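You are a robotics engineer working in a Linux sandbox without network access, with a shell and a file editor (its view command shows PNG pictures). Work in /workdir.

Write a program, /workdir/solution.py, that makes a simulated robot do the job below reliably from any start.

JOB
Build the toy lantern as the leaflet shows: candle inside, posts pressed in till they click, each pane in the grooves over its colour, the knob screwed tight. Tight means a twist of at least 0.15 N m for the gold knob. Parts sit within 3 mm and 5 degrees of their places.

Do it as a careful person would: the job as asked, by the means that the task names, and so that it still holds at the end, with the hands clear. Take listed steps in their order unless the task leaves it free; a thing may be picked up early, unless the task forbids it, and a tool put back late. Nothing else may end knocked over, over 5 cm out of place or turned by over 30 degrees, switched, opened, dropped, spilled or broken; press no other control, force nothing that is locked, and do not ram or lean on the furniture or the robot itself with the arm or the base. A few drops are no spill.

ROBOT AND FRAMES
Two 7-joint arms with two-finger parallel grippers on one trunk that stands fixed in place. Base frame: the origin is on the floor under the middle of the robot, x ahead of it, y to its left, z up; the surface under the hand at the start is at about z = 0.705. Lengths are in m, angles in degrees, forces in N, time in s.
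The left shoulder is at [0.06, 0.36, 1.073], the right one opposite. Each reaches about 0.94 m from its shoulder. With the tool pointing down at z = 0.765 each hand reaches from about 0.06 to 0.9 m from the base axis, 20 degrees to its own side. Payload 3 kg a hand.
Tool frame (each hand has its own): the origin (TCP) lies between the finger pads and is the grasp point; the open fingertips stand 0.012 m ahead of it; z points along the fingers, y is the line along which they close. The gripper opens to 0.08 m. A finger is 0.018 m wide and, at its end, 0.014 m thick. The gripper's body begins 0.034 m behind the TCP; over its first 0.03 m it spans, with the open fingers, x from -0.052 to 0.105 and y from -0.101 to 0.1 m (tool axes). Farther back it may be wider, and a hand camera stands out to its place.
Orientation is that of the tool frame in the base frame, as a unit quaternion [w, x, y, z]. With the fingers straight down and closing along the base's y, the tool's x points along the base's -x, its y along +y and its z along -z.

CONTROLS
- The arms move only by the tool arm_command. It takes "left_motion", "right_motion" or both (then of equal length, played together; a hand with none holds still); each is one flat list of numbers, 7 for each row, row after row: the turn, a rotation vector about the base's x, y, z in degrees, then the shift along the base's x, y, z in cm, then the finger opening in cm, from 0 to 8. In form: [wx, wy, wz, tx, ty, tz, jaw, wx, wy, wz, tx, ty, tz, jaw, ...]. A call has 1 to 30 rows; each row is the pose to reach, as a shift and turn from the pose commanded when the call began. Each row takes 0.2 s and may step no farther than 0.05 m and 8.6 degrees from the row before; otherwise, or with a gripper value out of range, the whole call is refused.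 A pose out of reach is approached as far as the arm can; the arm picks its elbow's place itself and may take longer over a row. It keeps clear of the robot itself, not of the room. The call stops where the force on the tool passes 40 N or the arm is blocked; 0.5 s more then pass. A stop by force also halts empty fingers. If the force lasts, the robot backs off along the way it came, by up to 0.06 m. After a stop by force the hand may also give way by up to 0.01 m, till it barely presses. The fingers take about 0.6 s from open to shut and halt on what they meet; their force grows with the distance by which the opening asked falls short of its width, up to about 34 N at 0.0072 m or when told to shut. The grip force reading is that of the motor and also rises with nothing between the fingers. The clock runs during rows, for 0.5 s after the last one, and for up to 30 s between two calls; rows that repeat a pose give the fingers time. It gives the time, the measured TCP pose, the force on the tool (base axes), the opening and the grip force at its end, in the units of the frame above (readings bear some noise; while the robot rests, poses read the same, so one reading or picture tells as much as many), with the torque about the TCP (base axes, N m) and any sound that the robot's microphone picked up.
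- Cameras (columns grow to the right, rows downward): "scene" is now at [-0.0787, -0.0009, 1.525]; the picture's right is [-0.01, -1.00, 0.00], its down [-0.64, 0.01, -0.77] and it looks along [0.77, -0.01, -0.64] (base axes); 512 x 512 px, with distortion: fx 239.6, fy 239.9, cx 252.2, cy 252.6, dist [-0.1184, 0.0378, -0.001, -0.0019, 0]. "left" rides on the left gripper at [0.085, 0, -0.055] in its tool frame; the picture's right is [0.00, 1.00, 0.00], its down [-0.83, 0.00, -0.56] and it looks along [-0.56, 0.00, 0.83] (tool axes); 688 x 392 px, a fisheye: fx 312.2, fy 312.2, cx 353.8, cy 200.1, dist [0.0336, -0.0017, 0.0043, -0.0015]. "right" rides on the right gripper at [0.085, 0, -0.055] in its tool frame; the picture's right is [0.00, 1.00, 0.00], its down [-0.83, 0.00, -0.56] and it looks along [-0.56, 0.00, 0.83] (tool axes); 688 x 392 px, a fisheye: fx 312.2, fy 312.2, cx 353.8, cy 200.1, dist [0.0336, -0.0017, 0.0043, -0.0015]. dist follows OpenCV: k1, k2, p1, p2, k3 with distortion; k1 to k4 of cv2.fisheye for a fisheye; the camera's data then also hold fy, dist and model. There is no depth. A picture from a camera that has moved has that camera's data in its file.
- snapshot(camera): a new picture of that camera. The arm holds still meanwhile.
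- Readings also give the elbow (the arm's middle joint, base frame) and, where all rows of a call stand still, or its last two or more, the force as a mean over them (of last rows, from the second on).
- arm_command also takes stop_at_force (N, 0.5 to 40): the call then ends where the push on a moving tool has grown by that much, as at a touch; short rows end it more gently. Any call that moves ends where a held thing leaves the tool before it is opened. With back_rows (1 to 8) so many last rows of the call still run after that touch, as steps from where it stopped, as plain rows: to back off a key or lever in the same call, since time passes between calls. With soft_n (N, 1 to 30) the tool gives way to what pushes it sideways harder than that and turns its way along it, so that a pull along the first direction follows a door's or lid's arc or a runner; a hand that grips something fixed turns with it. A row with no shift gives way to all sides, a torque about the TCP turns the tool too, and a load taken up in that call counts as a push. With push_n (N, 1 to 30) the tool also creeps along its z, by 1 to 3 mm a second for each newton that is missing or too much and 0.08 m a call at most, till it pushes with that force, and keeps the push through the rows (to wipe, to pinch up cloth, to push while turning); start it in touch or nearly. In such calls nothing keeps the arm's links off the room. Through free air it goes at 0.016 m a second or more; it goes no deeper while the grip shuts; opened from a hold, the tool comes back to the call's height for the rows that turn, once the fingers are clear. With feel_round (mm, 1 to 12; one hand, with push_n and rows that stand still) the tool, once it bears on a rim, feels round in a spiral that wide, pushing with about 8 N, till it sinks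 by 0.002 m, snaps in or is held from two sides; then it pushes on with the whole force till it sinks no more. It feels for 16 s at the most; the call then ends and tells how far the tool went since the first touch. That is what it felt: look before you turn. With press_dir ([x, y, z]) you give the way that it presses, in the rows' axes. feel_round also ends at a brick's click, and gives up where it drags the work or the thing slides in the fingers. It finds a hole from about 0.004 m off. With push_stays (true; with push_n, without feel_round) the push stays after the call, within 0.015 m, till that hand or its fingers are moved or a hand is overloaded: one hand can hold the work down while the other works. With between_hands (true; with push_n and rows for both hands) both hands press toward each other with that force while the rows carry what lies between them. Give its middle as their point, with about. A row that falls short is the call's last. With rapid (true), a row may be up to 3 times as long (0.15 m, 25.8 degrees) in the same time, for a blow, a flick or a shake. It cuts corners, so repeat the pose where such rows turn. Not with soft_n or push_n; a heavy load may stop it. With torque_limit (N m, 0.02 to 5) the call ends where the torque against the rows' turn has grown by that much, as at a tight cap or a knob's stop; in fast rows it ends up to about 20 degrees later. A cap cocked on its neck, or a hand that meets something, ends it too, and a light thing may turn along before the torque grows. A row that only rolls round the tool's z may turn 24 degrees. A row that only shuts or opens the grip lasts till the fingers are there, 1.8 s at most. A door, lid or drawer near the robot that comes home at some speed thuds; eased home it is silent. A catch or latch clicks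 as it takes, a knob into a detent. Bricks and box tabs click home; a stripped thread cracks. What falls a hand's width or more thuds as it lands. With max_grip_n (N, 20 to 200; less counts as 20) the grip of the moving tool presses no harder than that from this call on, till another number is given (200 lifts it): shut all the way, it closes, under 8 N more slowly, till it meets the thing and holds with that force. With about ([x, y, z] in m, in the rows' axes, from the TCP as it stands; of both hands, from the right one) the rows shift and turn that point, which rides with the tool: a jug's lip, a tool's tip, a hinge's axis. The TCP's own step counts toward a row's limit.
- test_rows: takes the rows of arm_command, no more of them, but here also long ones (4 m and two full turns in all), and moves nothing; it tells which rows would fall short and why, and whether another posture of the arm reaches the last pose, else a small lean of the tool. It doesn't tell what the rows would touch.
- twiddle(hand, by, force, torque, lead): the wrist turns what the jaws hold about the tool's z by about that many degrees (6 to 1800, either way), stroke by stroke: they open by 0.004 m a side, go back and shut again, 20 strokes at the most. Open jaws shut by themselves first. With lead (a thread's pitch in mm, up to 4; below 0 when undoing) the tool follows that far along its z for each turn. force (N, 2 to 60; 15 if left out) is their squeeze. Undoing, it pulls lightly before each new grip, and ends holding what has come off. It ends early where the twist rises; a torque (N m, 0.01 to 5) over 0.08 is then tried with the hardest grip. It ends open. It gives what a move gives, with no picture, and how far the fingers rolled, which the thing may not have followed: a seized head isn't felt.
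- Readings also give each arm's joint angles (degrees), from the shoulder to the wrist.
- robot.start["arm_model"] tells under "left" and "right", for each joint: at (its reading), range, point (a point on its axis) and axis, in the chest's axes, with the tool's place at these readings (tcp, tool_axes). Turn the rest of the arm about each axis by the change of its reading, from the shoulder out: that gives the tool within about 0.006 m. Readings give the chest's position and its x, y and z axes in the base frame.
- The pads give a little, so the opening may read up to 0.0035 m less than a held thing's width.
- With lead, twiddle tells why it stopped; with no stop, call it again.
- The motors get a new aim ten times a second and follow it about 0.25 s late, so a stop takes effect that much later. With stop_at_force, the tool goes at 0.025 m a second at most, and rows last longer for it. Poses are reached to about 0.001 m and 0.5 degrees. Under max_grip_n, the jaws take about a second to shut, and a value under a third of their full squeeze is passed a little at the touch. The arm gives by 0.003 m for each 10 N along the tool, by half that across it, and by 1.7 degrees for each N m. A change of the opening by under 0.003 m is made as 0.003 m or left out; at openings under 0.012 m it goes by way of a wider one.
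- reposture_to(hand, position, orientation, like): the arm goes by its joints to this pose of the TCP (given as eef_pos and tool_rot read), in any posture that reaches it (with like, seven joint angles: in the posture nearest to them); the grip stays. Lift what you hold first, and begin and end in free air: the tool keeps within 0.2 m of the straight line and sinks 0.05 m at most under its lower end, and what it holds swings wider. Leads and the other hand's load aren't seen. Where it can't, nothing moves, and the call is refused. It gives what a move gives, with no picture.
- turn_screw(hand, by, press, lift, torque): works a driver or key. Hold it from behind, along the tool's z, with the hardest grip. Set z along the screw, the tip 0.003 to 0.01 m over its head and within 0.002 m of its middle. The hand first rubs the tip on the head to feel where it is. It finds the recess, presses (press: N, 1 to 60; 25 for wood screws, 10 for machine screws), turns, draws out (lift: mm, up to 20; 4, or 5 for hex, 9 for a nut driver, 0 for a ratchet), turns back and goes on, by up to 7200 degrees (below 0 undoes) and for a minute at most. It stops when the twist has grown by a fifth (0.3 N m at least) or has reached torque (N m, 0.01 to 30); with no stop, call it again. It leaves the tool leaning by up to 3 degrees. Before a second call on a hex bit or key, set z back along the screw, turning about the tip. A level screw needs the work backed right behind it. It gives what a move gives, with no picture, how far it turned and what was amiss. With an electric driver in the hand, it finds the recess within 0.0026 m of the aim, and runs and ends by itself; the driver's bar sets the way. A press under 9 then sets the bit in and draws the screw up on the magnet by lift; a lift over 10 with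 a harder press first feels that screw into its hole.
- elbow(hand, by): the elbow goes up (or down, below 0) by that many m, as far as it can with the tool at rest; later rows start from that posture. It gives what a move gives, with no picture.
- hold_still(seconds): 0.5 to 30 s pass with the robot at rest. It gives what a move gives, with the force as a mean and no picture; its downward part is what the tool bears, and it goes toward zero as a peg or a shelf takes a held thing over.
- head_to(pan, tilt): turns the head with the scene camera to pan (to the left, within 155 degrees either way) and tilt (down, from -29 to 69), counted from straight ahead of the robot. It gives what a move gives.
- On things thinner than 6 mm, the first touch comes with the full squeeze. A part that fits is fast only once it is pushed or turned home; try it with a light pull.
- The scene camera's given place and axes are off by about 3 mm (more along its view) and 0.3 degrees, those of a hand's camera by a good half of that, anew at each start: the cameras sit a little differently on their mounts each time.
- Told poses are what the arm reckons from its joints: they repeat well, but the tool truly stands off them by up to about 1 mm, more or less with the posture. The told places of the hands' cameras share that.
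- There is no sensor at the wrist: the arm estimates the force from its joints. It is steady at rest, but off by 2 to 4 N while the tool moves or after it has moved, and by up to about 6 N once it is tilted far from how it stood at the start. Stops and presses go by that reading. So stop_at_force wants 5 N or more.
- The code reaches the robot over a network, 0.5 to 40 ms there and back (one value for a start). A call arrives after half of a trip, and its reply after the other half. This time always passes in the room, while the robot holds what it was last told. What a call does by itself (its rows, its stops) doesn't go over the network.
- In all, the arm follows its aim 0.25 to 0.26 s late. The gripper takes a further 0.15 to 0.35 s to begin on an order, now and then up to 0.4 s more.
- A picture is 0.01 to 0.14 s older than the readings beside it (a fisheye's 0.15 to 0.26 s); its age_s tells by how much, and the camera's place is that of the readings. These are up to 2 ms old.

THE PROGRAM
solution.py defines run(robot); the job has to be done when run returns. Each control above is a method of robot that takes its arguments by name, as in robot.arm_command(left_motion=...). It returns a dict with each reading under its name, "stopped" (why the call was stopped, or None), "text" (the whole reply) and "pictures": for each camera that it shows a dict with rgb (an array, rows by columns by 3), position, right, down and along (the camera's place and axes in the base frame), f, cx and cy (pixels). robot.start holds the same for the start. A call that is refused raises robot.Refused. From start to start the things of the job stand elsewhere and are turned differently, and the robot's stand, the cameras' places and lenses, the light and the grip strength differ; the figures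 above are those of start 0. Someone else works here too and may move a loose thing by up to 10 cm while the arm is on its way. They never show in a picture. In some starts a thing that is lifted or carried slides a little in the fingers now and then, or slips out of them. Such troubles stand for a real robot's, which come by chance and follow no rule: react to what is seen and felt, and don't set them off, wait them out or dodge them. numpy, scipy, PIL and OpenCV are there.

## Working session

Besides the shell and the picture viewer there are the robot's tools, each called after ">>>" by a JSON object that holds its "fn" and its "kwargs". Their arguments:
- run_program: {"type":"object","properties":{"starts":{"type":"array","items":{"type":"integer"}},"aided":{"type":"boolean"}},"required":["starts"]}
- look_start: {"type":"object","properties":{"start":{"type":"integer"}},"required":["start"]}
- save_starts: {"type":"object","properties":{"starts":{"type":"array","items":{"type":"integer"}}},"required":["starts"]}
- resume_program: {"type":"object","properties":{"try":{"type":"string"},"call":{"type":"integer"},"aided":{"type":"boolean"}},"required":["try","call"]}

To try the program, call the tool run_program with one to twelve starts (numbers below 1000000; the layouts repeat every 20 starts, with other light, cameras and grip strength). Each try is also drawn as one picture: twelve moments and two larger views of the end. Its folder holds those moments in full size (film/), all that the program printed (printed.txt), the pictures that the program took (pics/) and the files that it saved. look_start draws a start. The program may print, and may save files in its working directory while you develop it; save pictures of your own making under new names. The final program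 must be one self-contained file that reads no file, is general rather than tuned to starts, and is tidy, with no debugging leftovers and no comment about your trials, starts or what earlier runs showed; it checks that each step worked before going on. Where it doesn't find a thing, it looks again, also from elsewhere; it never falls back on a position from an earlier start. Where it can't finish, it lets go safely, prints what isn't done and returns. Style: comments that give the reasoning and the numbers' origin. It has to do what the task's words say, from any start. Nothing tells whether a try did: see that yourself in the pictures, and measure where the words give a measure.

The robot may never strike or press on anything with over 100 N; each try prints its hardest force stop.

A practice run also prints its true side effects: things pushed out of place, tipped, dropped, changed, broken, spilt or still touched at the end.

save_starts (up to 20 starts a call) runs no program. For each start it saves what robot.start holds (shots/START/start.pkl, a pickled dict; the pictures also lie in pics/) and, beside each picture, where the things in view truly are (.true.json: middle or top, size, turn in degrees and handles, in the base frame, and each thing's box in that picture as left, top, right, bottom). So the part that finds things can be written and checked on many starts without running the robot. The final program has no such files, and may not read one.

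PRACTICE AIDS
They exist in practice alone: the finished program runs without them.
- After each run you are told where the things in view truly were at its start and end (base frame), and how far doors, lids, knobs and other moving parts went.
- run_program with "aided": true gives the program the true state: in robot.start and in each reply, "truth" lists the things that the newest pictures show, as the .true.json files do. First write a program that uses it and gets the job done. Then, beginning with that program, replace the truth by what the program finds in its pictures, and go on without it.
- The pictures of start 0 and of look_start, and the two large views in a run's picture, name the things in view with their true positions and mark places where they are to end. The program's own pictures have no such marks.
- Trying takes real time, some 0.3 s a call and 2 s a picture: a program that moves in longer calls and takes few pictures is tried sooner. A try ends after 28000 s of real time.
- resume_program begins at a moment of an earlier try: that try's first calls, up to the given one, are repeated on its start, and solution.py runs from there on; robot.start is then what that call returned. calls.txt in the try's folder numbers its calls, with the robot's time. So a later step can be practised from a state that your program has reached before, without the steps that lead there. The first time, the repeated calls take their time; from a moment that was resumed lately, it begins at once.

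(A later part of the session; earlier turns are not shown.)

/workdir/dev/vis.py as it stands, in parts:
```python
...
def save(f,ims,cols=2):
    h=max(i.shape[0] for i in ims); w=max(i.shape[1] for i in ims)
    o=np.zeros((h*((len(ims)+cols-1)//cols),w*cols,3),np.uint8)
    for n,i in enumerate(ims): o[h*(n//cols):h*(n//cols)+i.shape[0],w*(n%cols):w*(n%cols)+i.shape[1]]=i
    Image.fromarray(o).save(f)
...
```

```bash
cd /workdir; grep -v "^  c" runs/009*/log.txt | grep -v "^target\|^left [0-9]" | cut -c1-260; grep "heard\|row" runs/009*/log.txt | cut -c1-260 | tail -22
```

```text
cal [573.4, -70.6, 729.3, -0.0, -0.0, 91.9] [ 0.00123816  0.000928    0.00312684 -0.09809399  0.16032541  0.09331409]
cal [572.3, -70.0, 729.1, -0.0, 0.0, 92.1] [-0.0003427   0.00129665  0.002095   -0.05689757  0.06223229  0.05177292]
seen 7 [448.6, -179.2, 705.0, 0.0, 0.0, 127.0] 0.96
held 8 [-0.1, -0.4, 21.6, 0.0, 0.0, 158.1] [0.5, 0.2, 20.7, 0.1, 0.1, 158.1] 0.5869565217391305
hover 9 [1.1, 0.2, 20.0, -0.3, 0.3, 158.1] 1.0 base [572.3, -69.9, 729.3, -0.0, 0.0, 92.1] 0.9968553459119497
entered 4.465094153398458
left to go 1.534905846601542
seen 11 [620.7, 81.7, 725.8, -0.1, 0.0, -86.7] 0.9387755102040817
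held 12 [0.0, 0.8, 88.2, -0.5, -0.0, 90.1] [-0.5, 0.8, 87.8, -0.3, -0.1, 90.1] 0.9318181818181818
hover 13 [-0.6, 0.7, 88.0, -0.3, -0.2, 90.0] 0.9431818181818182 base [572.3, -69.9, 729.5, 0.0, 0.1, 92.2] 0.9448441247002398
entered 1.6220034014282518
felt, entered 11.222003401428193
left to go 0.7779965985718063
push 12 left to go -0.32200340142829464
seen 15 [616.9, 141.6, 725.8, 0.0, -0.0, -86.4] 0.8979591836734694
held 16 [-0.5, 0.5, 88.0, 0.0, -0.2, 89.9] [-0.8, 0.8, 87.7, -0.3, -0.3, 89.9] 0.9318181818181818
hover 17 [-0.7, 0.7, 87.7, -0.3, -0.3, 90.0] 0.9318181818181818 base [572.4, -70.5, 729.1, 0.1, 0.2, 91.9] 0.9259259259259259
entered 0.8199123059945315
felt, entered 11.91991230599453
left to go 0.08008769400547067
seen 19 [613.0, 201.5, 725.8, -0.0, 0.1, -86.5] 0.8762886597938144
held 20 [-0.3, -0.8, 87.9, 0.0, 0.0, 90.1] [-0.4, -0.0, 87.4, 0.2, -0.0, 90.0] 0.9318181818181818
hover 21 [-0.4, 0.0, 87.3, 0.1, 0.2, 90.1] 0.9545454545454546 base [572.0, -71.4, 729.6, 0.1, 0.2, 91.6] 0.8778135048231511
entered 2.5010782510468292
felt, entered 13.401078251046851
left to go -1.40107825104685
seen 23 [609.7, 261.3, 725.8, -0.0, 0.1, -86.4] 0.9278350515463918
held 24 [0.2, -0.4, 88.3, 0.3, 0.1, 90.1] [0.1, 0.1, 88.0, 0.1, 0.1, 90.1] 0.9431818181818182
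hover 25 [0.1, 0.1, 88.1, 0.1, 0.1, 90.2] 0.9431818181818182 base [571.6, -71.2, 729.5, 0.0, 0.1, 91.8] 0.8729411764705882
entered 1.9635168737069826
felt, entered 12.06351687370698
left to go -0.06351687370698134
seen 27 [633.2, -307.5, 709.6, 0.1, 1.7, -91.3] 0.9251700680272109
held 28 [-0.1, -1.0, 87.6, 0.2, -0.2, -179.9] [0.1, 0.3, 86.3, -0.1, 0.8, -179.7] 1.0
hover 29 [1.1, 0.3, 85.1, 0.0, 0.6, -179.9] 0.7232142857142857 base [572.7, -72.3, 729.1, -0.0, -0.1, 91.6] 0.815028901734104
entered 0.46980481945304575
felt, entered 80.26980481945303
left to go 2.130195180547023
TRUTH [('red picture pane', [0.531, -0.072, 0.778], -88.0, 0), ('yellow picture pane', [0.575, -0.307, 0.759], -91.0, 2), ('yellow picture pane', [0.455, -0.304, 0.759], -91.0, 2), ('red picture pane', [0.515, -0.306, 0.759], -91.0, 2)]
seen 31 [514.1, -305.2, 709.7, 0.2, 1.7, -91.4] 0.9251700680272109
held 32 [-0.4, -1.4, 88.0, 0.4, -0.2, -179.8] [-1.4, 0.2, 88.7, 0.0, 0.2, -179.9] 0.7596153846153846
hover 33 [-0.1, 0.4, 88.8, 0.2, -0.6, 179.5] 0.47572815533980584 base [572.9, -71.7, 728.6, -0.0, -0.1, 91.4] 0.7926829268292683
entered 13.767849550192409
left to go 12.932150449807667
TRUTH [('red picture pane', [0.531, -0.071, 0.778], -89.0, 0), ('yellow picture pane', [0.576, -0.307, 0.759], -91.0, 2), ('yellow picture pane', [0.456, -0.304, 0.759], -91.0, 2), ('red picture pane', [0.615, -0.07, 0.778], -89.0, 0)]
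seen 35 [575.5, -306.9, 710.4, 0.2, 1.8, -91.6] 0.8389261744966443
held 36 [0.7, -0.3, 88.0, 0.0, 0.3, 180.0] [0.6, 0.3, 87.5, -0.0, 1.3, -179.8] 0.9906542056074766
hover 37 [2.7, 0.4, 86.7, -0.1, 0.8, -179.9] 0.5092592592592593 base [573.2, -72.1, 728.4, -0.1, -0.0, 90.6] 0.7876106194690266
entered -1.9665827097430082
felt, entered 77.533417290257
left to go 2.1665827097430146
TRUTH [('red picture pane', [0.532, -0.071, 0.778], -89.0, 0), ('yellow picture pane', [0.574, -0.029, 0.778], -179.0, 0), ('yellow picture pane', [0.456, -0.304, 0.759], -92.0, 0), ('red picture pane', [0.616, -0.071, 0.778], -90.0, 0)]
seen 39 [456.9, -303.5, 709.4, -0.0, -0.2, -91.7] 1.0
held 40 [0.2, -0.1, 87.3, -0.2, -0.1, -179.6] [-0.7, 0.3, 86.1, 0.0, 0.6, -179.8] 0.9722222222222222
hover 41 [1.0, 0.1, 84.5, 0.1, 0.1, -179.8] 0.7636363636363637 base [575.1, -71.6, 728.3, -0.1, -0.0, 90.4] 0.8015267175572519
entered 14.034995659026237
left to go 2.865004340973698
TRUTH [('red picture pane', [0.533, -0.072, 0.778], -89.0, 0), ('yellow picture pane', [0.574, -0.03, 0.778], -179.0, 0), ('yellow picture pane', [0.576, -0.113, 0.778], -179.0, 0), ('red picture pane', [0.616, -0.071, 0.778], -89.0, 0)]
seen 43 [487.6, -446.9, 710.1, 0.0, 0.0, -91.8] 0.9315068493150684
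held 44 [0.0, -0.2, 69.7, -0.0, -0.1, 89.6] [0.6, 0.0, 69.4, 0.3, 0.4, 89.4] 0.8992248062015504
hover 45 [0.3, 0.3, 69.4, 0.8, 0.2, 89.5] 0.751937984496124 base [575.6, -71.8, 728.2, -0.1, -0.0, 90.9] 0.6231884057971014
entered 5.873842899676289
left to go 2.126157100323711
push left to go 1.4261571003236773
TRUTH [('square lantern roof', [0.574, -0.072, 0.878], -89.0, 0), ('round lantern roof', [0.625, -0.475, 0.724], 39.0, 0)]
seen 47 [378.2, 84.9, 705.0, 0.0, 0.0, -78.0] 0.9636363636363636
held 48 [-0.1, 0.2, 15.9, -0.3, -0.1, 78.0] [-0.7, 0.3, 15.3, -0.4, -0.1, 78.0] 1.0
hover 49 [-0.8, 0.3, 15.3, -0.5, -0.1, 78.0] 0.9807692307692307 base [574.3, -72.7, 728.6, -0.1, 0.1, 91.0] 0.9230769230769231
entered 0.4832529544388038
felt, entered 48.98325295443879
left to go 6.01674704556121
TRUTH [('green lantern bead', [0.573, -0.074, 0.879], -76.0, 0)]
seen 51 [625.0, -475.8, 710.0, 0.0, 0.0, 40.0] 0.9606299212598425
held 52 [-0.4, 0.4, 31.8, -0.2, -0.1, -40.0] [-0.0, 0.3, 31.1, 0.1, -0.1, -40.1] 0.9495798319327731
hover 53 [-0.1, 0.3, 31.2, 0.1, -0.1, -40.1] 0.8983050847457628 base [573.5, -75.0, 728.7, -0.1, 0.1, 92.7] 0.8195488721804511
entered 14.048070669537694
left to go 0.9519293304622867
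TRUTH [('square lantern roof', [0.573, -0.074, 0.878], -87.0, 0), ('round lantern roof', [0.573, -0.074, 0.901], 39.0, 0)]
seen 55 [539.8, 251.1, 710.0, 0.0, 0.0, -130.0] 0.9818181818181818
held 56 [0.2, 0.3, 14.5, 0.5, -0.0, 129.7] [-0.6, 0.1, 13.7, 0.4, 0.1, 129.7] 0.8918918918918919
hover 57 [-0.9, 0.1, 14.2, 0.4, 0.1, 129.7] 0.6578947368421053 base [573.4, -74.4, 728.8, -0.0, 0.1, 93.1] 0.863013698630137
entered 2.109333545882043
felt, entered 4.709333545881979
left to go 5.390666454118009
TRUTH [('gold knob', [0.572, -0.074, 0.934], -145.0, 0)]
['chest axes: [[1.0, 0.0, 0.0], [0.0, 1.0, 0.0], [0.0, 0.0, 1.0]]', 'head pan, tilt: [-11.7, 54.9]', 'fingers rolled: 720.0', 'strokes: 6']
TRUTH [('lantern base', [0.574, -0.075, 0.72], 93.0, 0), ('toy candle', [0.574, -0.075, 0.753], -157.0, 0), ('red picture pane', [0.532, -0.077, 0.778], -87.0, 0), ('yellow picture pane', [0.572, -0.033, 0.778], -177.0, 0), ('yellow picture pane', [0.577, -0.1
TRUTH [('lantern base', [0.574, -0.075, 0.72], 93.0, 0), ('toy candle', [0.574, -0.075, 0.753], -157.0, 0), ('red picture pane', [0.532, -0.077, 0.778], -87.0, 0), ('yellow picture pane', [0.572, -0.033, 0.778], -177.0, 0), ('yellow picture pane', [0.577, -0.1
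  c27 t46 l [573.8, -70.4, 750.8, -0.3, -0.5, 0.0] F [-0.2, 0.8, 0.7] Tz 0.05 w 35.3 g 32.8 row 6 (left hand): TOUCH 
  c42 t65 l [616.4, -111.3, 827.7, -0.1, 0.6, 2.2] F [-0.6, 1.2, 0.3] Tz 0.05 w 18.0 g 32.1 row 5 (left hand): TOUCH 
  c43 t68 l [616.6, -111.6, 818.1, 0.2, 0.6, 2.2] F [-0.6, 0.2, 1.7] Tz 0.01 w 18.0 g 32.2 row 3 (left hand): it sank and bears again, or is held from two sides ['the left tool went since the first touch: [0.0003, -0.0002, -0.0095]']
  c44 t70 l [617.0, -111.6, 817.0, 0.2, 0.7, 2.2] F [-3.0, 2.9, 11.9] Tz 0.01 w 18.0 g 32.0  ['heard: snap']
  c59 t90 l [613.3, -27.6, 827.9, -0.5, 0.6, 2.1] F [-1.0, 1.1, 0.6] Tz 0.1 w 18.0 g 31.9 row 5 (left hand): TOUCH 
  c60 t94 l [613.6, -28.6, 816.8, -0.1, 0.9, 1.6] F [-1.2, 0.4, 0.6] Tz 0.01 w 18.0 g 32.2 row 3 (left hand): it sank and bears again, or is held from two sides ['the left tool went since the first touch: [-0.0001, -0.0008, -0.0111]', 'heard: snap']
  c75 t114 l [528.9, -31.3, 826.7, 0.1, -0.1, 1.6] F [-0.5, -0.7, -0.4] Tz 0.11 w 18.0 g 32.4 row 6 (left hand): TOUCH 
  c76 t117 l [528.4, -31.0, 815.8, 0.2, 0.1, 1.6] F [-0.5, 0.0, 1.8] Tz 0.09 w 18.0 g 32.0 row 3 (left hand): it sank and bears again, or is held from two sides ['the left tool went since the first touch: [-0.0007, 0.0002, -0.0104]', 'heard: snap']
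  c91 t137 l [530.8, -115.0, 827.7, 0.5, -0.2, 1.8] F [-0.6, 1.0, -1.3] Tz 0.04 w 18.0 g 32.0 row 4 (left hand): TOUCH 
  c92 t141 l [531.7, -114.7, 817.6, -0.0, 0.2, 1.9] F [-1.9, 0.9, -0.7] Tz 0.11 w 18.0 g 32.2 row 3 (left hand): it sank and bears again, or is held from two sides ['the left tool went since the first touch: [0.0004, 0.0007, -0.0004]', 'heard: snap']
  c108 t166 r [531.3, -72.8, 913.7, 0.6, -0.1, 91.6] F [-0.6, 0.2, -0.1] Tz -0.08 w 4.0 g 31.8 row 4 (right hand): TOUCH 
  c110 t180 r [530.7, -72.0, 816.3, 0.6, -0.1, 91.6] F [0.9, -0.2, -1.0] Tz -0.13 w 4.0 g 32.7 row 5 (right hand): TOUCH 
  c126 t204 r [615.6, -69.8, 830.4, -0.6, -0.0, 90.9] F [-2.9, 0.6, 1.3] Tz 0.01 w 3.2 g 31.9 row 17 (right hand): TOUCH 
  c141 t225 r [574.3, -29.6, 917.0, -0.1, -0.5, 0.8] F [-1.8, -0.8, 0.5] Tz 0.07 w 4.0 g 32.2 row 3 (right hand): TOUCH 
  c143 t239 r [575.1, -29.7, 817.2, -0.1, -0.8, 0.8] F [0.2, 0.7, 1.0] Tz 0.0 w 4.0 g 31.8 row 6 (right hand): TOUCH 
  c161 t267 r [576.7, -113.8, 815.7, 0.3, -0.3, 0.5] F [-0.6, 0.6, 2.0] Tz 0.03 w 4.0 g 31.9 row 18 (right hand): TOUCH 
  c176 t288 r [575.8, -72.4, 899.7, 0.8, -0.1, 0.5] F [0.7, 0.1, 0.3] Tz 0.06 w 7.9 g 31.7 row 6 (right hand): TOUCH 
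  c193 t315 l [574.4, -72.4, 940.4, -0.7, 0.7, -0.0] F [0.8, -0.4, 0.8] Tz 0.04 w 26.8 g 32.4 row 3 (left hand): TOUCH 
  c211 t363 r [573.2, -74.7, 918.8, 0.0, 0.3, -0.2] F [-0.1, 0.9, 1.5] Tz 0.04 w 23.0 g 31.7 row 6 (right hand): TOUCH 
  c226 t386 l [573.3, -74.1, 937.9, 0.4, -0.2, -20.0] F [0.8, 0.7, -1.7] Tz -0.02 w 27.2 g 31.9 row 5 (left hand): TOUCH 
  c228 t405 l [572.7, -74.0, 934.4, 0.2, -0.3, -20.9] F [0.1, 0.7, -1.4] Tz -0.04 w 27.0 g 32.7 row 2 (left hand): TOUCH 
```

```bash
cd /workdir; tail -12 runs/009*/log.txt | grep -v TRUTH | cut -c1-300;  tail -4 runs/009*/log.txt | grep TRUTH | grep -o "('gold knob[^)]*)"; grep "c10[89] \|c19[345] \|c12[67] " runs/009*/log.txt | cut -c1-250
python3 -c "
from PIL import Image
im=Image.open('runs/009_start2/film.png'); print(im.size); w,h=im.size; im.crop((0,int(h*0.55),w,h)).save('pics/a.png')"
```

```text
  c226 t386 l [573.3, -74.1, 937.9, 0.4, -0.2, -20.0] F [0.8, 0.7, -1.7] Tz -0.02 w 27.2 g 31.9 row 5 (left hand): TOUCH 
entered 2.109333545882043
  c227 t404 l [572.8, -74.5, 935.3, 0.4, -0.4, -21.4] F [2.8, 1.2, 6.0] Tz -0.01 w 27.2 g 32.0  ['the left tool went since the first touch: [-0.0008, -0.0001, -0.0012]']
felt, entered 4.709333545881979
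  c228 t405 l [572.7, -74.0, 934.4, 0.2, -0.3, -20.9] F [0.1, 0.7, -1.4] Tz -0.04 w 27.0 g 32.7 row 2 (left hand): TOUCH 
left to go 5.390666454118009
  c229 t463 l [572.4, -77.0, 931.5, 0.2, -0.6, 160.2] F [0.3, 0.3, -0.3] Tz 0.02 w 42.1 g 0.1  ['fingers rolled: 720.0', 'strokes: 6']
['chest axes: [[1.0, 0.0, 0.0], [0.0, 1.0, 0.0], [0.0, 0.0, 1.0]]', 'head pan, tilt: [-11.7, 54.9]', 'fingers rolled: 720.0', 'strokes: 6']
  c230 t465 l [572.4, -76.3, 981.7, 0.2, -0.6, 160.2] F [-0.6, 0.0, -0.3] Tz -0.11 w 50.2 g 0.1  
('gold knob', [0.573, -0.076, 0.931], -144.0, 0)
('gold knob', [0.573, -0.076, 0.931], -144.0, 0)
  c108 t166 r [531.3, -72.8, 913.7, 0.6, -0.1, 91.6] F [-0.6, 0.2, -0.1] Tz -0.08 w 4.0 g 31.8 row 4 (right hand): TOUCH 
  c109 t178 r [530.8, -72.7, 833.9, 0.6, -0.1, 91.6] F [-0.7, -0.8, 0.2] Tz -0.03 w 4.0 g 31.9  
  c126 t204 r [615.6, -69.8, 830.4, -0.6, -0.0, 90.9] F [-2.9, 0.6, 1.3] Tz 0.01 w 3.2 g 31.9 row 17 (right hand): TOUCH 
  c127 t205 r [615.9, -69.7, 830.2, -0.6, -0.0, 90.9] F [-1.4, 1.7, 0.8] Tz -0.02 w 20.2 g 0.1  
  c193 t315 l [574.4, -72.4, 940.4, -0.7, 0.7, -0.0] F [0.8, -0.4, 0.8] Tz 0.04 w 26.8 g 32.4 row 3 (left hand): TOUCH 
  c194 t335 l [572.8, -74.3, 891.9, -0.8, -0.0, 0.9] F [3.8, -1.7, 6.7] Tz -0.01 w 26.8 g 32.3  ['the left tool went since the first touch: [-0.0016, -0.001, -0.0001]']
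  c195 t337 l [572.4, -74.4, 891.8, -0.7, 0.2, 1.0] F [-0.1, 0.0, 0.1] Tz 0.0 w 39.8 g 0.1  
(1280, 1000)
```

View /workdir/pics/a.png

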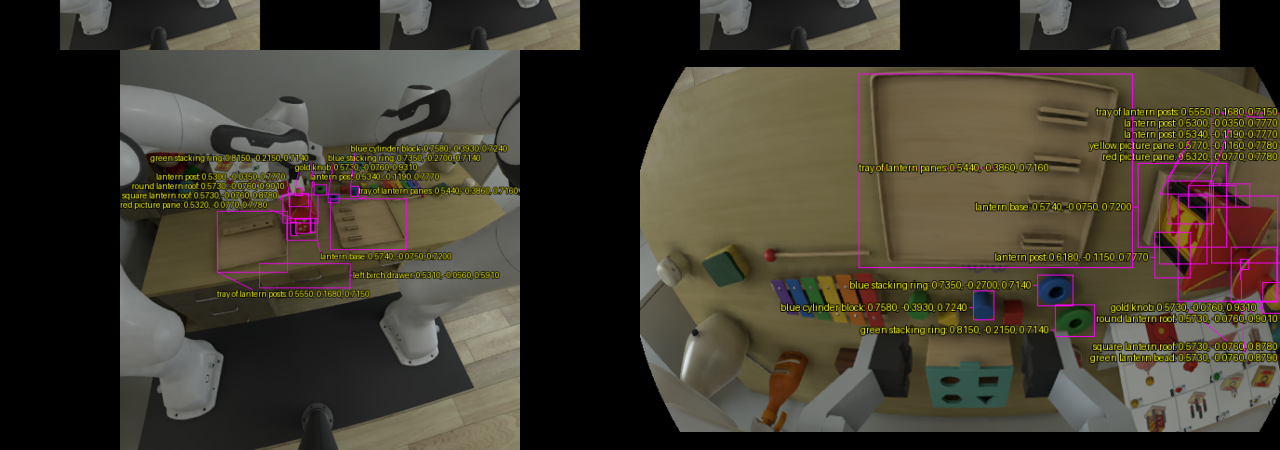

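```bash
cd /workdir && ls -R src dev runs | head -80 && wc -l src/*.py dev/*.py
```

```text
dev:
build.sh
cam.py
e1.py
e2.py
hooks.py
lib0.py
mont.py
t1.py
t2.py
t3.py
t4.py
t5.py
t6.py
vis.py

runs:
002_start2
003_start2
004_start2
004_start5
005_start2
006_start2
007_start2
008_start2
009_start2

runs/002_start2:
pics

runs/002_start2/pics:
000_left.json
000_left.png
000_right.json
000_right.png
000_scene.json
000_scene.png

runs/003_start2:
calls.txt
film
film.png
pics
printed.txt
snap_01_leaf.pkl
snap_02_leaf.pkl
snap_03_leaf.pkl
snap_04_leaf.pkl
snap_05_leaf.pkl
snap_06_leaf.pkl
snap_07_base.pkl
snap_08_base.pkl
snap_09_post.pkl
snap_10_post.pkl
snap_11_post.pkl
snap_12_knob.pkl
snap_13_bead.pkl
snap_14_roof.pkl
snap_15_roof.pkl
snap_16_round.pkl
snap_17_pane.pkl
snap_18_candle.pkl
solution.py

runs/003_start2/film:
00_0s.png
01_6s.png
02_11s.png
03_17s.png
04_22s.png
05_29s.png
06_29s.png
07_34s.png
08_42s.png
09_48s.png
10_55s.png
11_57s.png

runs/003_start2/pics:
000_left.json
  296 src/a_geom.py
   28 src/b_parts.py
   92 src/c_hand.py
   44 dev/cam.py
  101 dev/e1.py
   11 dev/e2.py
   29 dev/hooks.py
   33 dev/lib0.py
   15 dev/mont.py
   14 dev/t1.py
   27 dev/t2.py
   26 dev/t3.py
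   15 dev/t4.py
   35 dev/t5.py
   12 dev/t6.py
   43 dev/vis.py
  821 total
```

```bash
cd /workdir && cat src/a_geom.py
```

```text
import cv2
import numpy as np
from scipy.spatial import ConvexHull
from scipy.spatial.transform import Rotation

MM = 0.001
UP = np.array([0.0, 0.0, 1.0])
DOWN = np.diag([-1.0, 1.0, -1.0])  # the tool's axes with the fingers down, closing along y
CAMERA_IN_TOOL = np.array([0.085, 0.0, -0.055])


# ---------------------------------------------------------------- poses (4 x 4 matrices)

def turn(x=0.0, y=0.0, z=0.0):
    """Rotation matrix of a rotation vector given in degrees."""
    return cv2.Rodrigues(np.radians([x, y, z]).astype(float))[0]


def turn_of(rotation):
    """Rotation vector, in degrees, of a rotation matrix."""
    return Rotation.from_matrix(rotation).as_rotvec(degrees=True)


def pose(position=(0, 0, 0), rotation=np.eye(3)):
    matrix = np.eye(4)
    matrix[:3, :3] = rotation
    matrix[:3, 3] = position
    return matrix


def nudge(six):
    """Pose of three shifts (m) and three turns (degrees)."""
    return pose(six[:3], turn(*six[3:]))


def inverse(matrix):
    return pose(-matrix[:3, :3].T @ matrix[:3, 3], matrix[:3, :3].T)


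def carry(matrix, points):
    return np.asarray(points, float) @ matrix[:3, :3].T + matrix[:3, 3]


def shifted(matrix, shift):
    """The pose moved along the base's axes."""
    return pose(matrix[:3, 3] + shift, matrix[:3, :3])


def yaw_of(matrix):
    return np.degrees(np.arctan2(matrix[1, 0], matrix[0, 0]))


def tilt_of(matrix):
    return np.degrees(np.arccos(np.clip(matrix[2, 2], -1, 1)))


def wrap(angle, period=360.0):
    return (angle + period / 2) % period - period / 2


def unit(vector):
    vector = np.asarray(vector, float)
    return vector / (np.linalg.norm(vector, axis=-1, keepdims=True) + 1e-12)


# ---------------------------------------------------------------- shapes

class Piece:
    """A convex piece of one colour, from its corner points in mm."""

    def __init__(self, colour, points):
        self.colour = colour
        self.points = np.asarray(points, float) * MM
        self.faces = np.unique(ConvexHull(self.points).equations.round(9), axis=0)

    def blocks(self, eye, points, margin, beyond):
        """Which sight lines from eye to points pass through the piece, grown by margin.

        With beyond, a hit behind the point counts too."""
        normals = self.faces[:, :3]
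        slack = margin - self.faces[:, 3] - normals @ eye
        rate = (points - eye) @ normals.T
        reach = slack / np.where(np.abs(rate) < 1e-12, 1e-12, rate)
        enter = np.where(rate < 0, reach, 0).max(axis=1)
        leave = np.where(rate >= 0, reach, np.inf).min(axis=1)
        return (enter < leave) & (beyond | (enter < 1))


def box(colour, xs, ys, zs):
    return Piece(colour, [(x, y, z) for x in xs for y in ys for z in zs])


def lathe(colour, *rings):
    """A round piece through the given (radius, height) rings."""
    angles = np.linspace(0, 2 * np.pi, 32, endpoint=False)
    return Piece(colour, [(r * np.cos(a), r * np.sin(a), z) for r, z in rings for a in angles])


def fingers(opening):
    """Both fingers and the gripper's body in the tool frame, as things that hide the view."""
    pieces = [box("hand", (-52, 45), (-101, 101), (-64, -34))]
    for side in (-1, 1):
        y = opening / MM / 2
        pieces.append(box("hand", (-10, 10), (side * (y - 1), side * (y + 15)), (-12, 12.5)))
        pieces.append(Piece("hand", [(x, side * (y + dy), z) for x in (-12, 12) for dy, z in
                                     ((5, -8), (16, -2), (22, -36), (48, -36), (42, -20))]))
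    return pieces


# ---------------------------------------------------------------- pictures

def ramp(value, low, high):
    return np.clip((value - low) / (high - low), 0, 1)


class View:
    """One picture of a hand's camera, with the lens and the camera's told place."""

    def __init__(self, picture, opening, mount):
        axes = np.array([picture["right"], picture["down"], picture["along"]], float).T
        self.told = pose(picture["position"], Rotation.from_matrix(axes).as_matrix())
        self.focal = np.array([picture["f"], picture["fy"]], float)
        self.centre = np.array([picture["cx"], picture["cy"]], float)
        self.lens = np.array(picture["dist"], float)
        self.set_mount(mount)
        self.tool = self.told @ inverse(TOLD_MOUNT)
        self.hand = [(piece, self.tool) for piece in fingers(opening)]
        # The gripper's grey body fills the two lower corners of every picture: dividing by it
        # takes out exposure and colour cast.
        rgb = picture["rgb"].astype(np.float32) + 2
        grey = np.median(np.concatenate([rgb[-14:-2, 30:70], rgb[-14:-2, -58:-28]], 1), (0, 1))
        self.rgb = cv2.GaussianBlur(rgb / grey.astype(np.float32), (0, 0), 0.6)
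        self.masks = {}

    def set_mount(self, mount):
        self.camera = self.told @ nudge(mount)
        self.eye = self.camera[:3, 3]

    def mask(self, colour):
        """How much (0 to 1) each pixel is of this colour.

        In log ratios to the gripper's grey, the wood of table and trays lies at red/green 0.15,
        green/blue 0.35; the limits run halfway between it and each paint."""
        if colour not in self.masks:
            logs = np.log(cv2.GaussianBlur(self.rgb, (0, 0), 0.7))
            rg, gb = logs[..., 0] - logs[..., 1], logs[..., 1] - logs[..., 2]
            light = logs.max(axis=2)
            lit = ramp(light, -1.7, -1.3)
            if colour == "red":
                mask = ramp(rg - 0.6 * gb, 0.12, 0.32) * lit
            elif colour == "yellow":
                mask = ramp(gb, 0.58, 0.78) * ramp(rg, -0.15, 0) * ramp(rg, 0.75, 0.55) * lit
            elif colour == "green":
                mask = ramp(rg, -0.2, -0.45) * ramp(gb, 0.15, 0.35) * lit
            elif colour == "white":
                mask = ramp(gb + rg, 0.40, 0.27) * ramp(gb, -0.3, -0.15) * ramp(light, -1, -0.7)
            elif colour == "black":
                mask = ramp(light, -0.75, -1.15) * ramp(np.hypot(rg, gb), 1.0, 0.75)
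            elif colour == "wood":
                mask = ramp(np.hypot(rg - 0.16, gb - 0.35), 0.35, 0.2) * ramp(light, -1.1, -0.7)
            else:  # a pane: red and yellow, the one printed on the other
                mask = np.maximum(self.mask("red"), ramp(gb + rg, 0.85, 1.05) * ramp(rg, -0.15, 0) * lit)
            self.masks[colour] = mask.astype(np.float32)
        return self.masks[colour]

    def project(self, points, camera=None):
        """Pixels of base-frame points (cv2.fisheye's model)."""
        camera = self.camera if camera is None else camera
        local = (np.asarray(points, float) - camera[:3, 3]) @ camera[:3, :3]
        radius = np.hypot(local[..., 0], local[..., 1]) + 1e-12
        angle = np.minimum(np.arctan2(radius, local[..., 2]), 1.5)
        bent = angle * np.polyval([*self.lens[::-1], 1], angle ** 2)
        return local[..., :2] * (bent / radius)[..., None] * self.focal + self.centre

    def within(self, pixels, border=4):
        """Which pixels lie in the picture and inside the lens's dark rim (1.08 f from the middle)."""
        height, width = self.rgb.shape[:2]
        inside = (pixels > border).all(-1) & (pixels < np.array([width, height]) - 1 - border).all(-1)
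        return inside & (np.linalg.norm((pixels - self.centre) / self.focal, axis=-1) < 1.08)

    def hidden(self, points, others, colour=None):
        """Which points are hidden by the hand or other pieces, or lie before their own colour."""
        result = np.zeros(len(points), bool)
        for piece, place in [*self.hand, *others]:
            back = inverse(place)
            same = piece.colour == colour
            result |= piece.blocks(carry(back, self.eye), carry(back, points), 0.5 * MM, same)
        return result


def sample(image, pixels):
    pixels = pixels.astype(np.float32)
    return cv2.remap(image, pixels[..., 0], pixels[..., 1], cv2.INTER_LINEAR,
                     borderMode=cv2.BORDER_REPLICATE)


# The hand cameras look 34.17 degrees (0.5617 : 0.8273) off the tool's z, toward the fingers.
TOLD_MOUNT = pose(CAMERA_IN_TOOL, turn(y=-34.17) @ turn(z=90))


# ---------------------------------------------------------------- fitting shapes to pictures

def outline(view, piece, place, spacing=3.0):
    """Points on the piece's outline (own frame), their pixels and outward directions."""
    world = carry(place, piece.points)
    sight = unit(world - view.eye)
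    ahead = unit(sight.mean(axis=0))
    across = unit(np.cross(ahead, view.camera[:3, 1]))
    flat = sight @ np.array([across, np.cross(ahead, across)]).T / np.maximum(sight @ ahead, 0.05)[:, None]
    ring = cv2.convexHull((flat * 1000).astype(np.float32), returnPoints=False)[:, 0]
    ring = np.append(ring, ring[0])
    along = np.append(0, np.cumsum(np.linalg.norm(np.diff(sight[ring], axis=0), axis=1)))
    stops = np.linspace(0, along[-1], int(np.clip(along[-1] * view.focal[0] / spacing, 12, 150)), endpoint=False)
    edge = np.searchsorted(along, stops, side="right") - 1
    share = ((stops - along[edge]) / np.diff(along)[edge])[:, None]
    start, end = piece.points[ring[edge]], piece.points[ring[edge + 1]]
    points = start + share * (end - start)
    pixels = view.project(carry(place, points))
    tangent = unit(view.project(carry(place, points + 0.01 * (end - start))) - pixels)
    normal = tangent[:, ::-1] * [1, -1]
    inward = view.project(carry(place, points + 0.01 * (piece.points.mean(axis=0) - points))) - pixels
    normal *= -np.sign((normal * inward).sum(axis=1))[:, None]
    return points, pixels, normal


def match_edges(view, shape, place, reach, others):
    """For each visible outline point, the nearby pixel where its colour really ends."""
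    found = []
    steps = np.arange(-reach - 3.5, reach + 3.6, 0.5)
    for piece in shape:
        if piece.colour is None:
            continue
        points, pixels, normal = outline(view, piece, place)
        rest = [(other, place) for other in shape if other is not piece]
        keep = view.within(pixels) & ~view.hidden(carry(place, points), [*rest, *others], piece.colour)
        if not keep.any():
            continue
        points, pixels, normal = points[keep], pixels[keep], normal[keep]
        line = pixels[:, None] + steps[:, None] * normal[:, None]
        side = (normal[:, ::-1] * [1, -1])[:, None]
        colours = sum(sample(view.rgb, line + k * side) for k in (-1, 0, 1)) / 3
        inside = sample(view.mask(piece.colour), line)
        slope = np.linalg.norm(colours[:, 2:] - colours[:, :-2], axis=2)[:, 5:-5]
        own = np.maximum(inside[:, 1:-13], inside[:, 4:-10])
        beyond = np.minimum(inside[:, 10:-4], inside[:, 13:-1])
        peak = (slope[:, 1:-1] >= slope[:, :-2]) & (slope[:, 1:-1] > slope[:, 2:])
        change = np.maximum(own - beyond, 0)
        merit = peak * change * slope[:, 1:-1] * np.exp(-0.7 * (steps[7:-7] / reach) ** 2)
        rows, best = np.arange(len(points)), merit.argmax(axis=1)
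        before, top, after = (slope[rows, best + k] for k in range(3))
        fine = np.clip(0.5 * (before - after) / np.minimum(before - 2 * top + after, -1e-9), -1, 1)
        offset = steps[7:-7][best] + 0.5 * fine
        good = (merit[rows, best] > 0) & (change[rows, best] > 0.3)
        found.append(np.column_stack([points, pixels + offset[:, None] * normal, normal, good]))
    return np.concatenate(found) if found else np.zeros((0, 8))


def misses(view, edges, place, camera=None):
    """Distances in pixels, across the outline, from the model's points to the edges found."""
    return ((view.project(carry(place, edges[:, :3]), camera) - edges[:, 3:5]) * edges[:, 5:7]).sum(axis=1)


def robust_solve(residuals, x, spread, scale):
    """Gauss-Newton with Cauchy weights; spread is each unknown's expected size (0 fixes it).

    Neighbouring edge points err together, so each counts as if it were 1 px uncertain."""
    free = np.flatnonzero(spread)
    x = x.copy()
    for _ in range(4):
        now = residuals(x)
        slopes = np.column_stack([(residuals(x + 1e-3 * spread * (np.arange(len(x)) == k)) - now) * 1e3
                                  for k in free])
        weighted = slopes.T / (1 + (now / scale) ** 2)
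        x[free] -= spread[free] * np.linalg.solve(weighted @ slopes + np.eye(len(free)),
                                                  weighted @ now + x[free] / spread[free])
    return x


def fit(shape, guess, views, spread, reaches=(12, 6, 3, 2), others=()):
    """Refine a pose on the pictures' edges. Returns it with the share of the outline that fits.

    spread: how far the guess may be off along (mm) and about (degrees) the part's own axes."""
    spread = np.array(spread, float) * [MM, MM, MM, 1, 1, 1]
    x = np.zeros(6)
    for reach in reaches:
        every = [match_edges(view, shape, guess @ nudge(x), reach, others) for view in views]
        edges = [each[each[:, 7] > 0] for each in every]
        if sum(map(len, edges)) < 8:
            return guess, 0.0

        def residuals(six):
            place = guess @ nudge(six)
            return np.concatenate([misses(view, each, place) for view, each in zip(views, edges)])

        x = robust_solve(residuals, x, spread, reach / 4)
    return guess @ nudge(x), (np.abs(residuals(x)) < 1.2).sum() / sum(map(len, every))
```

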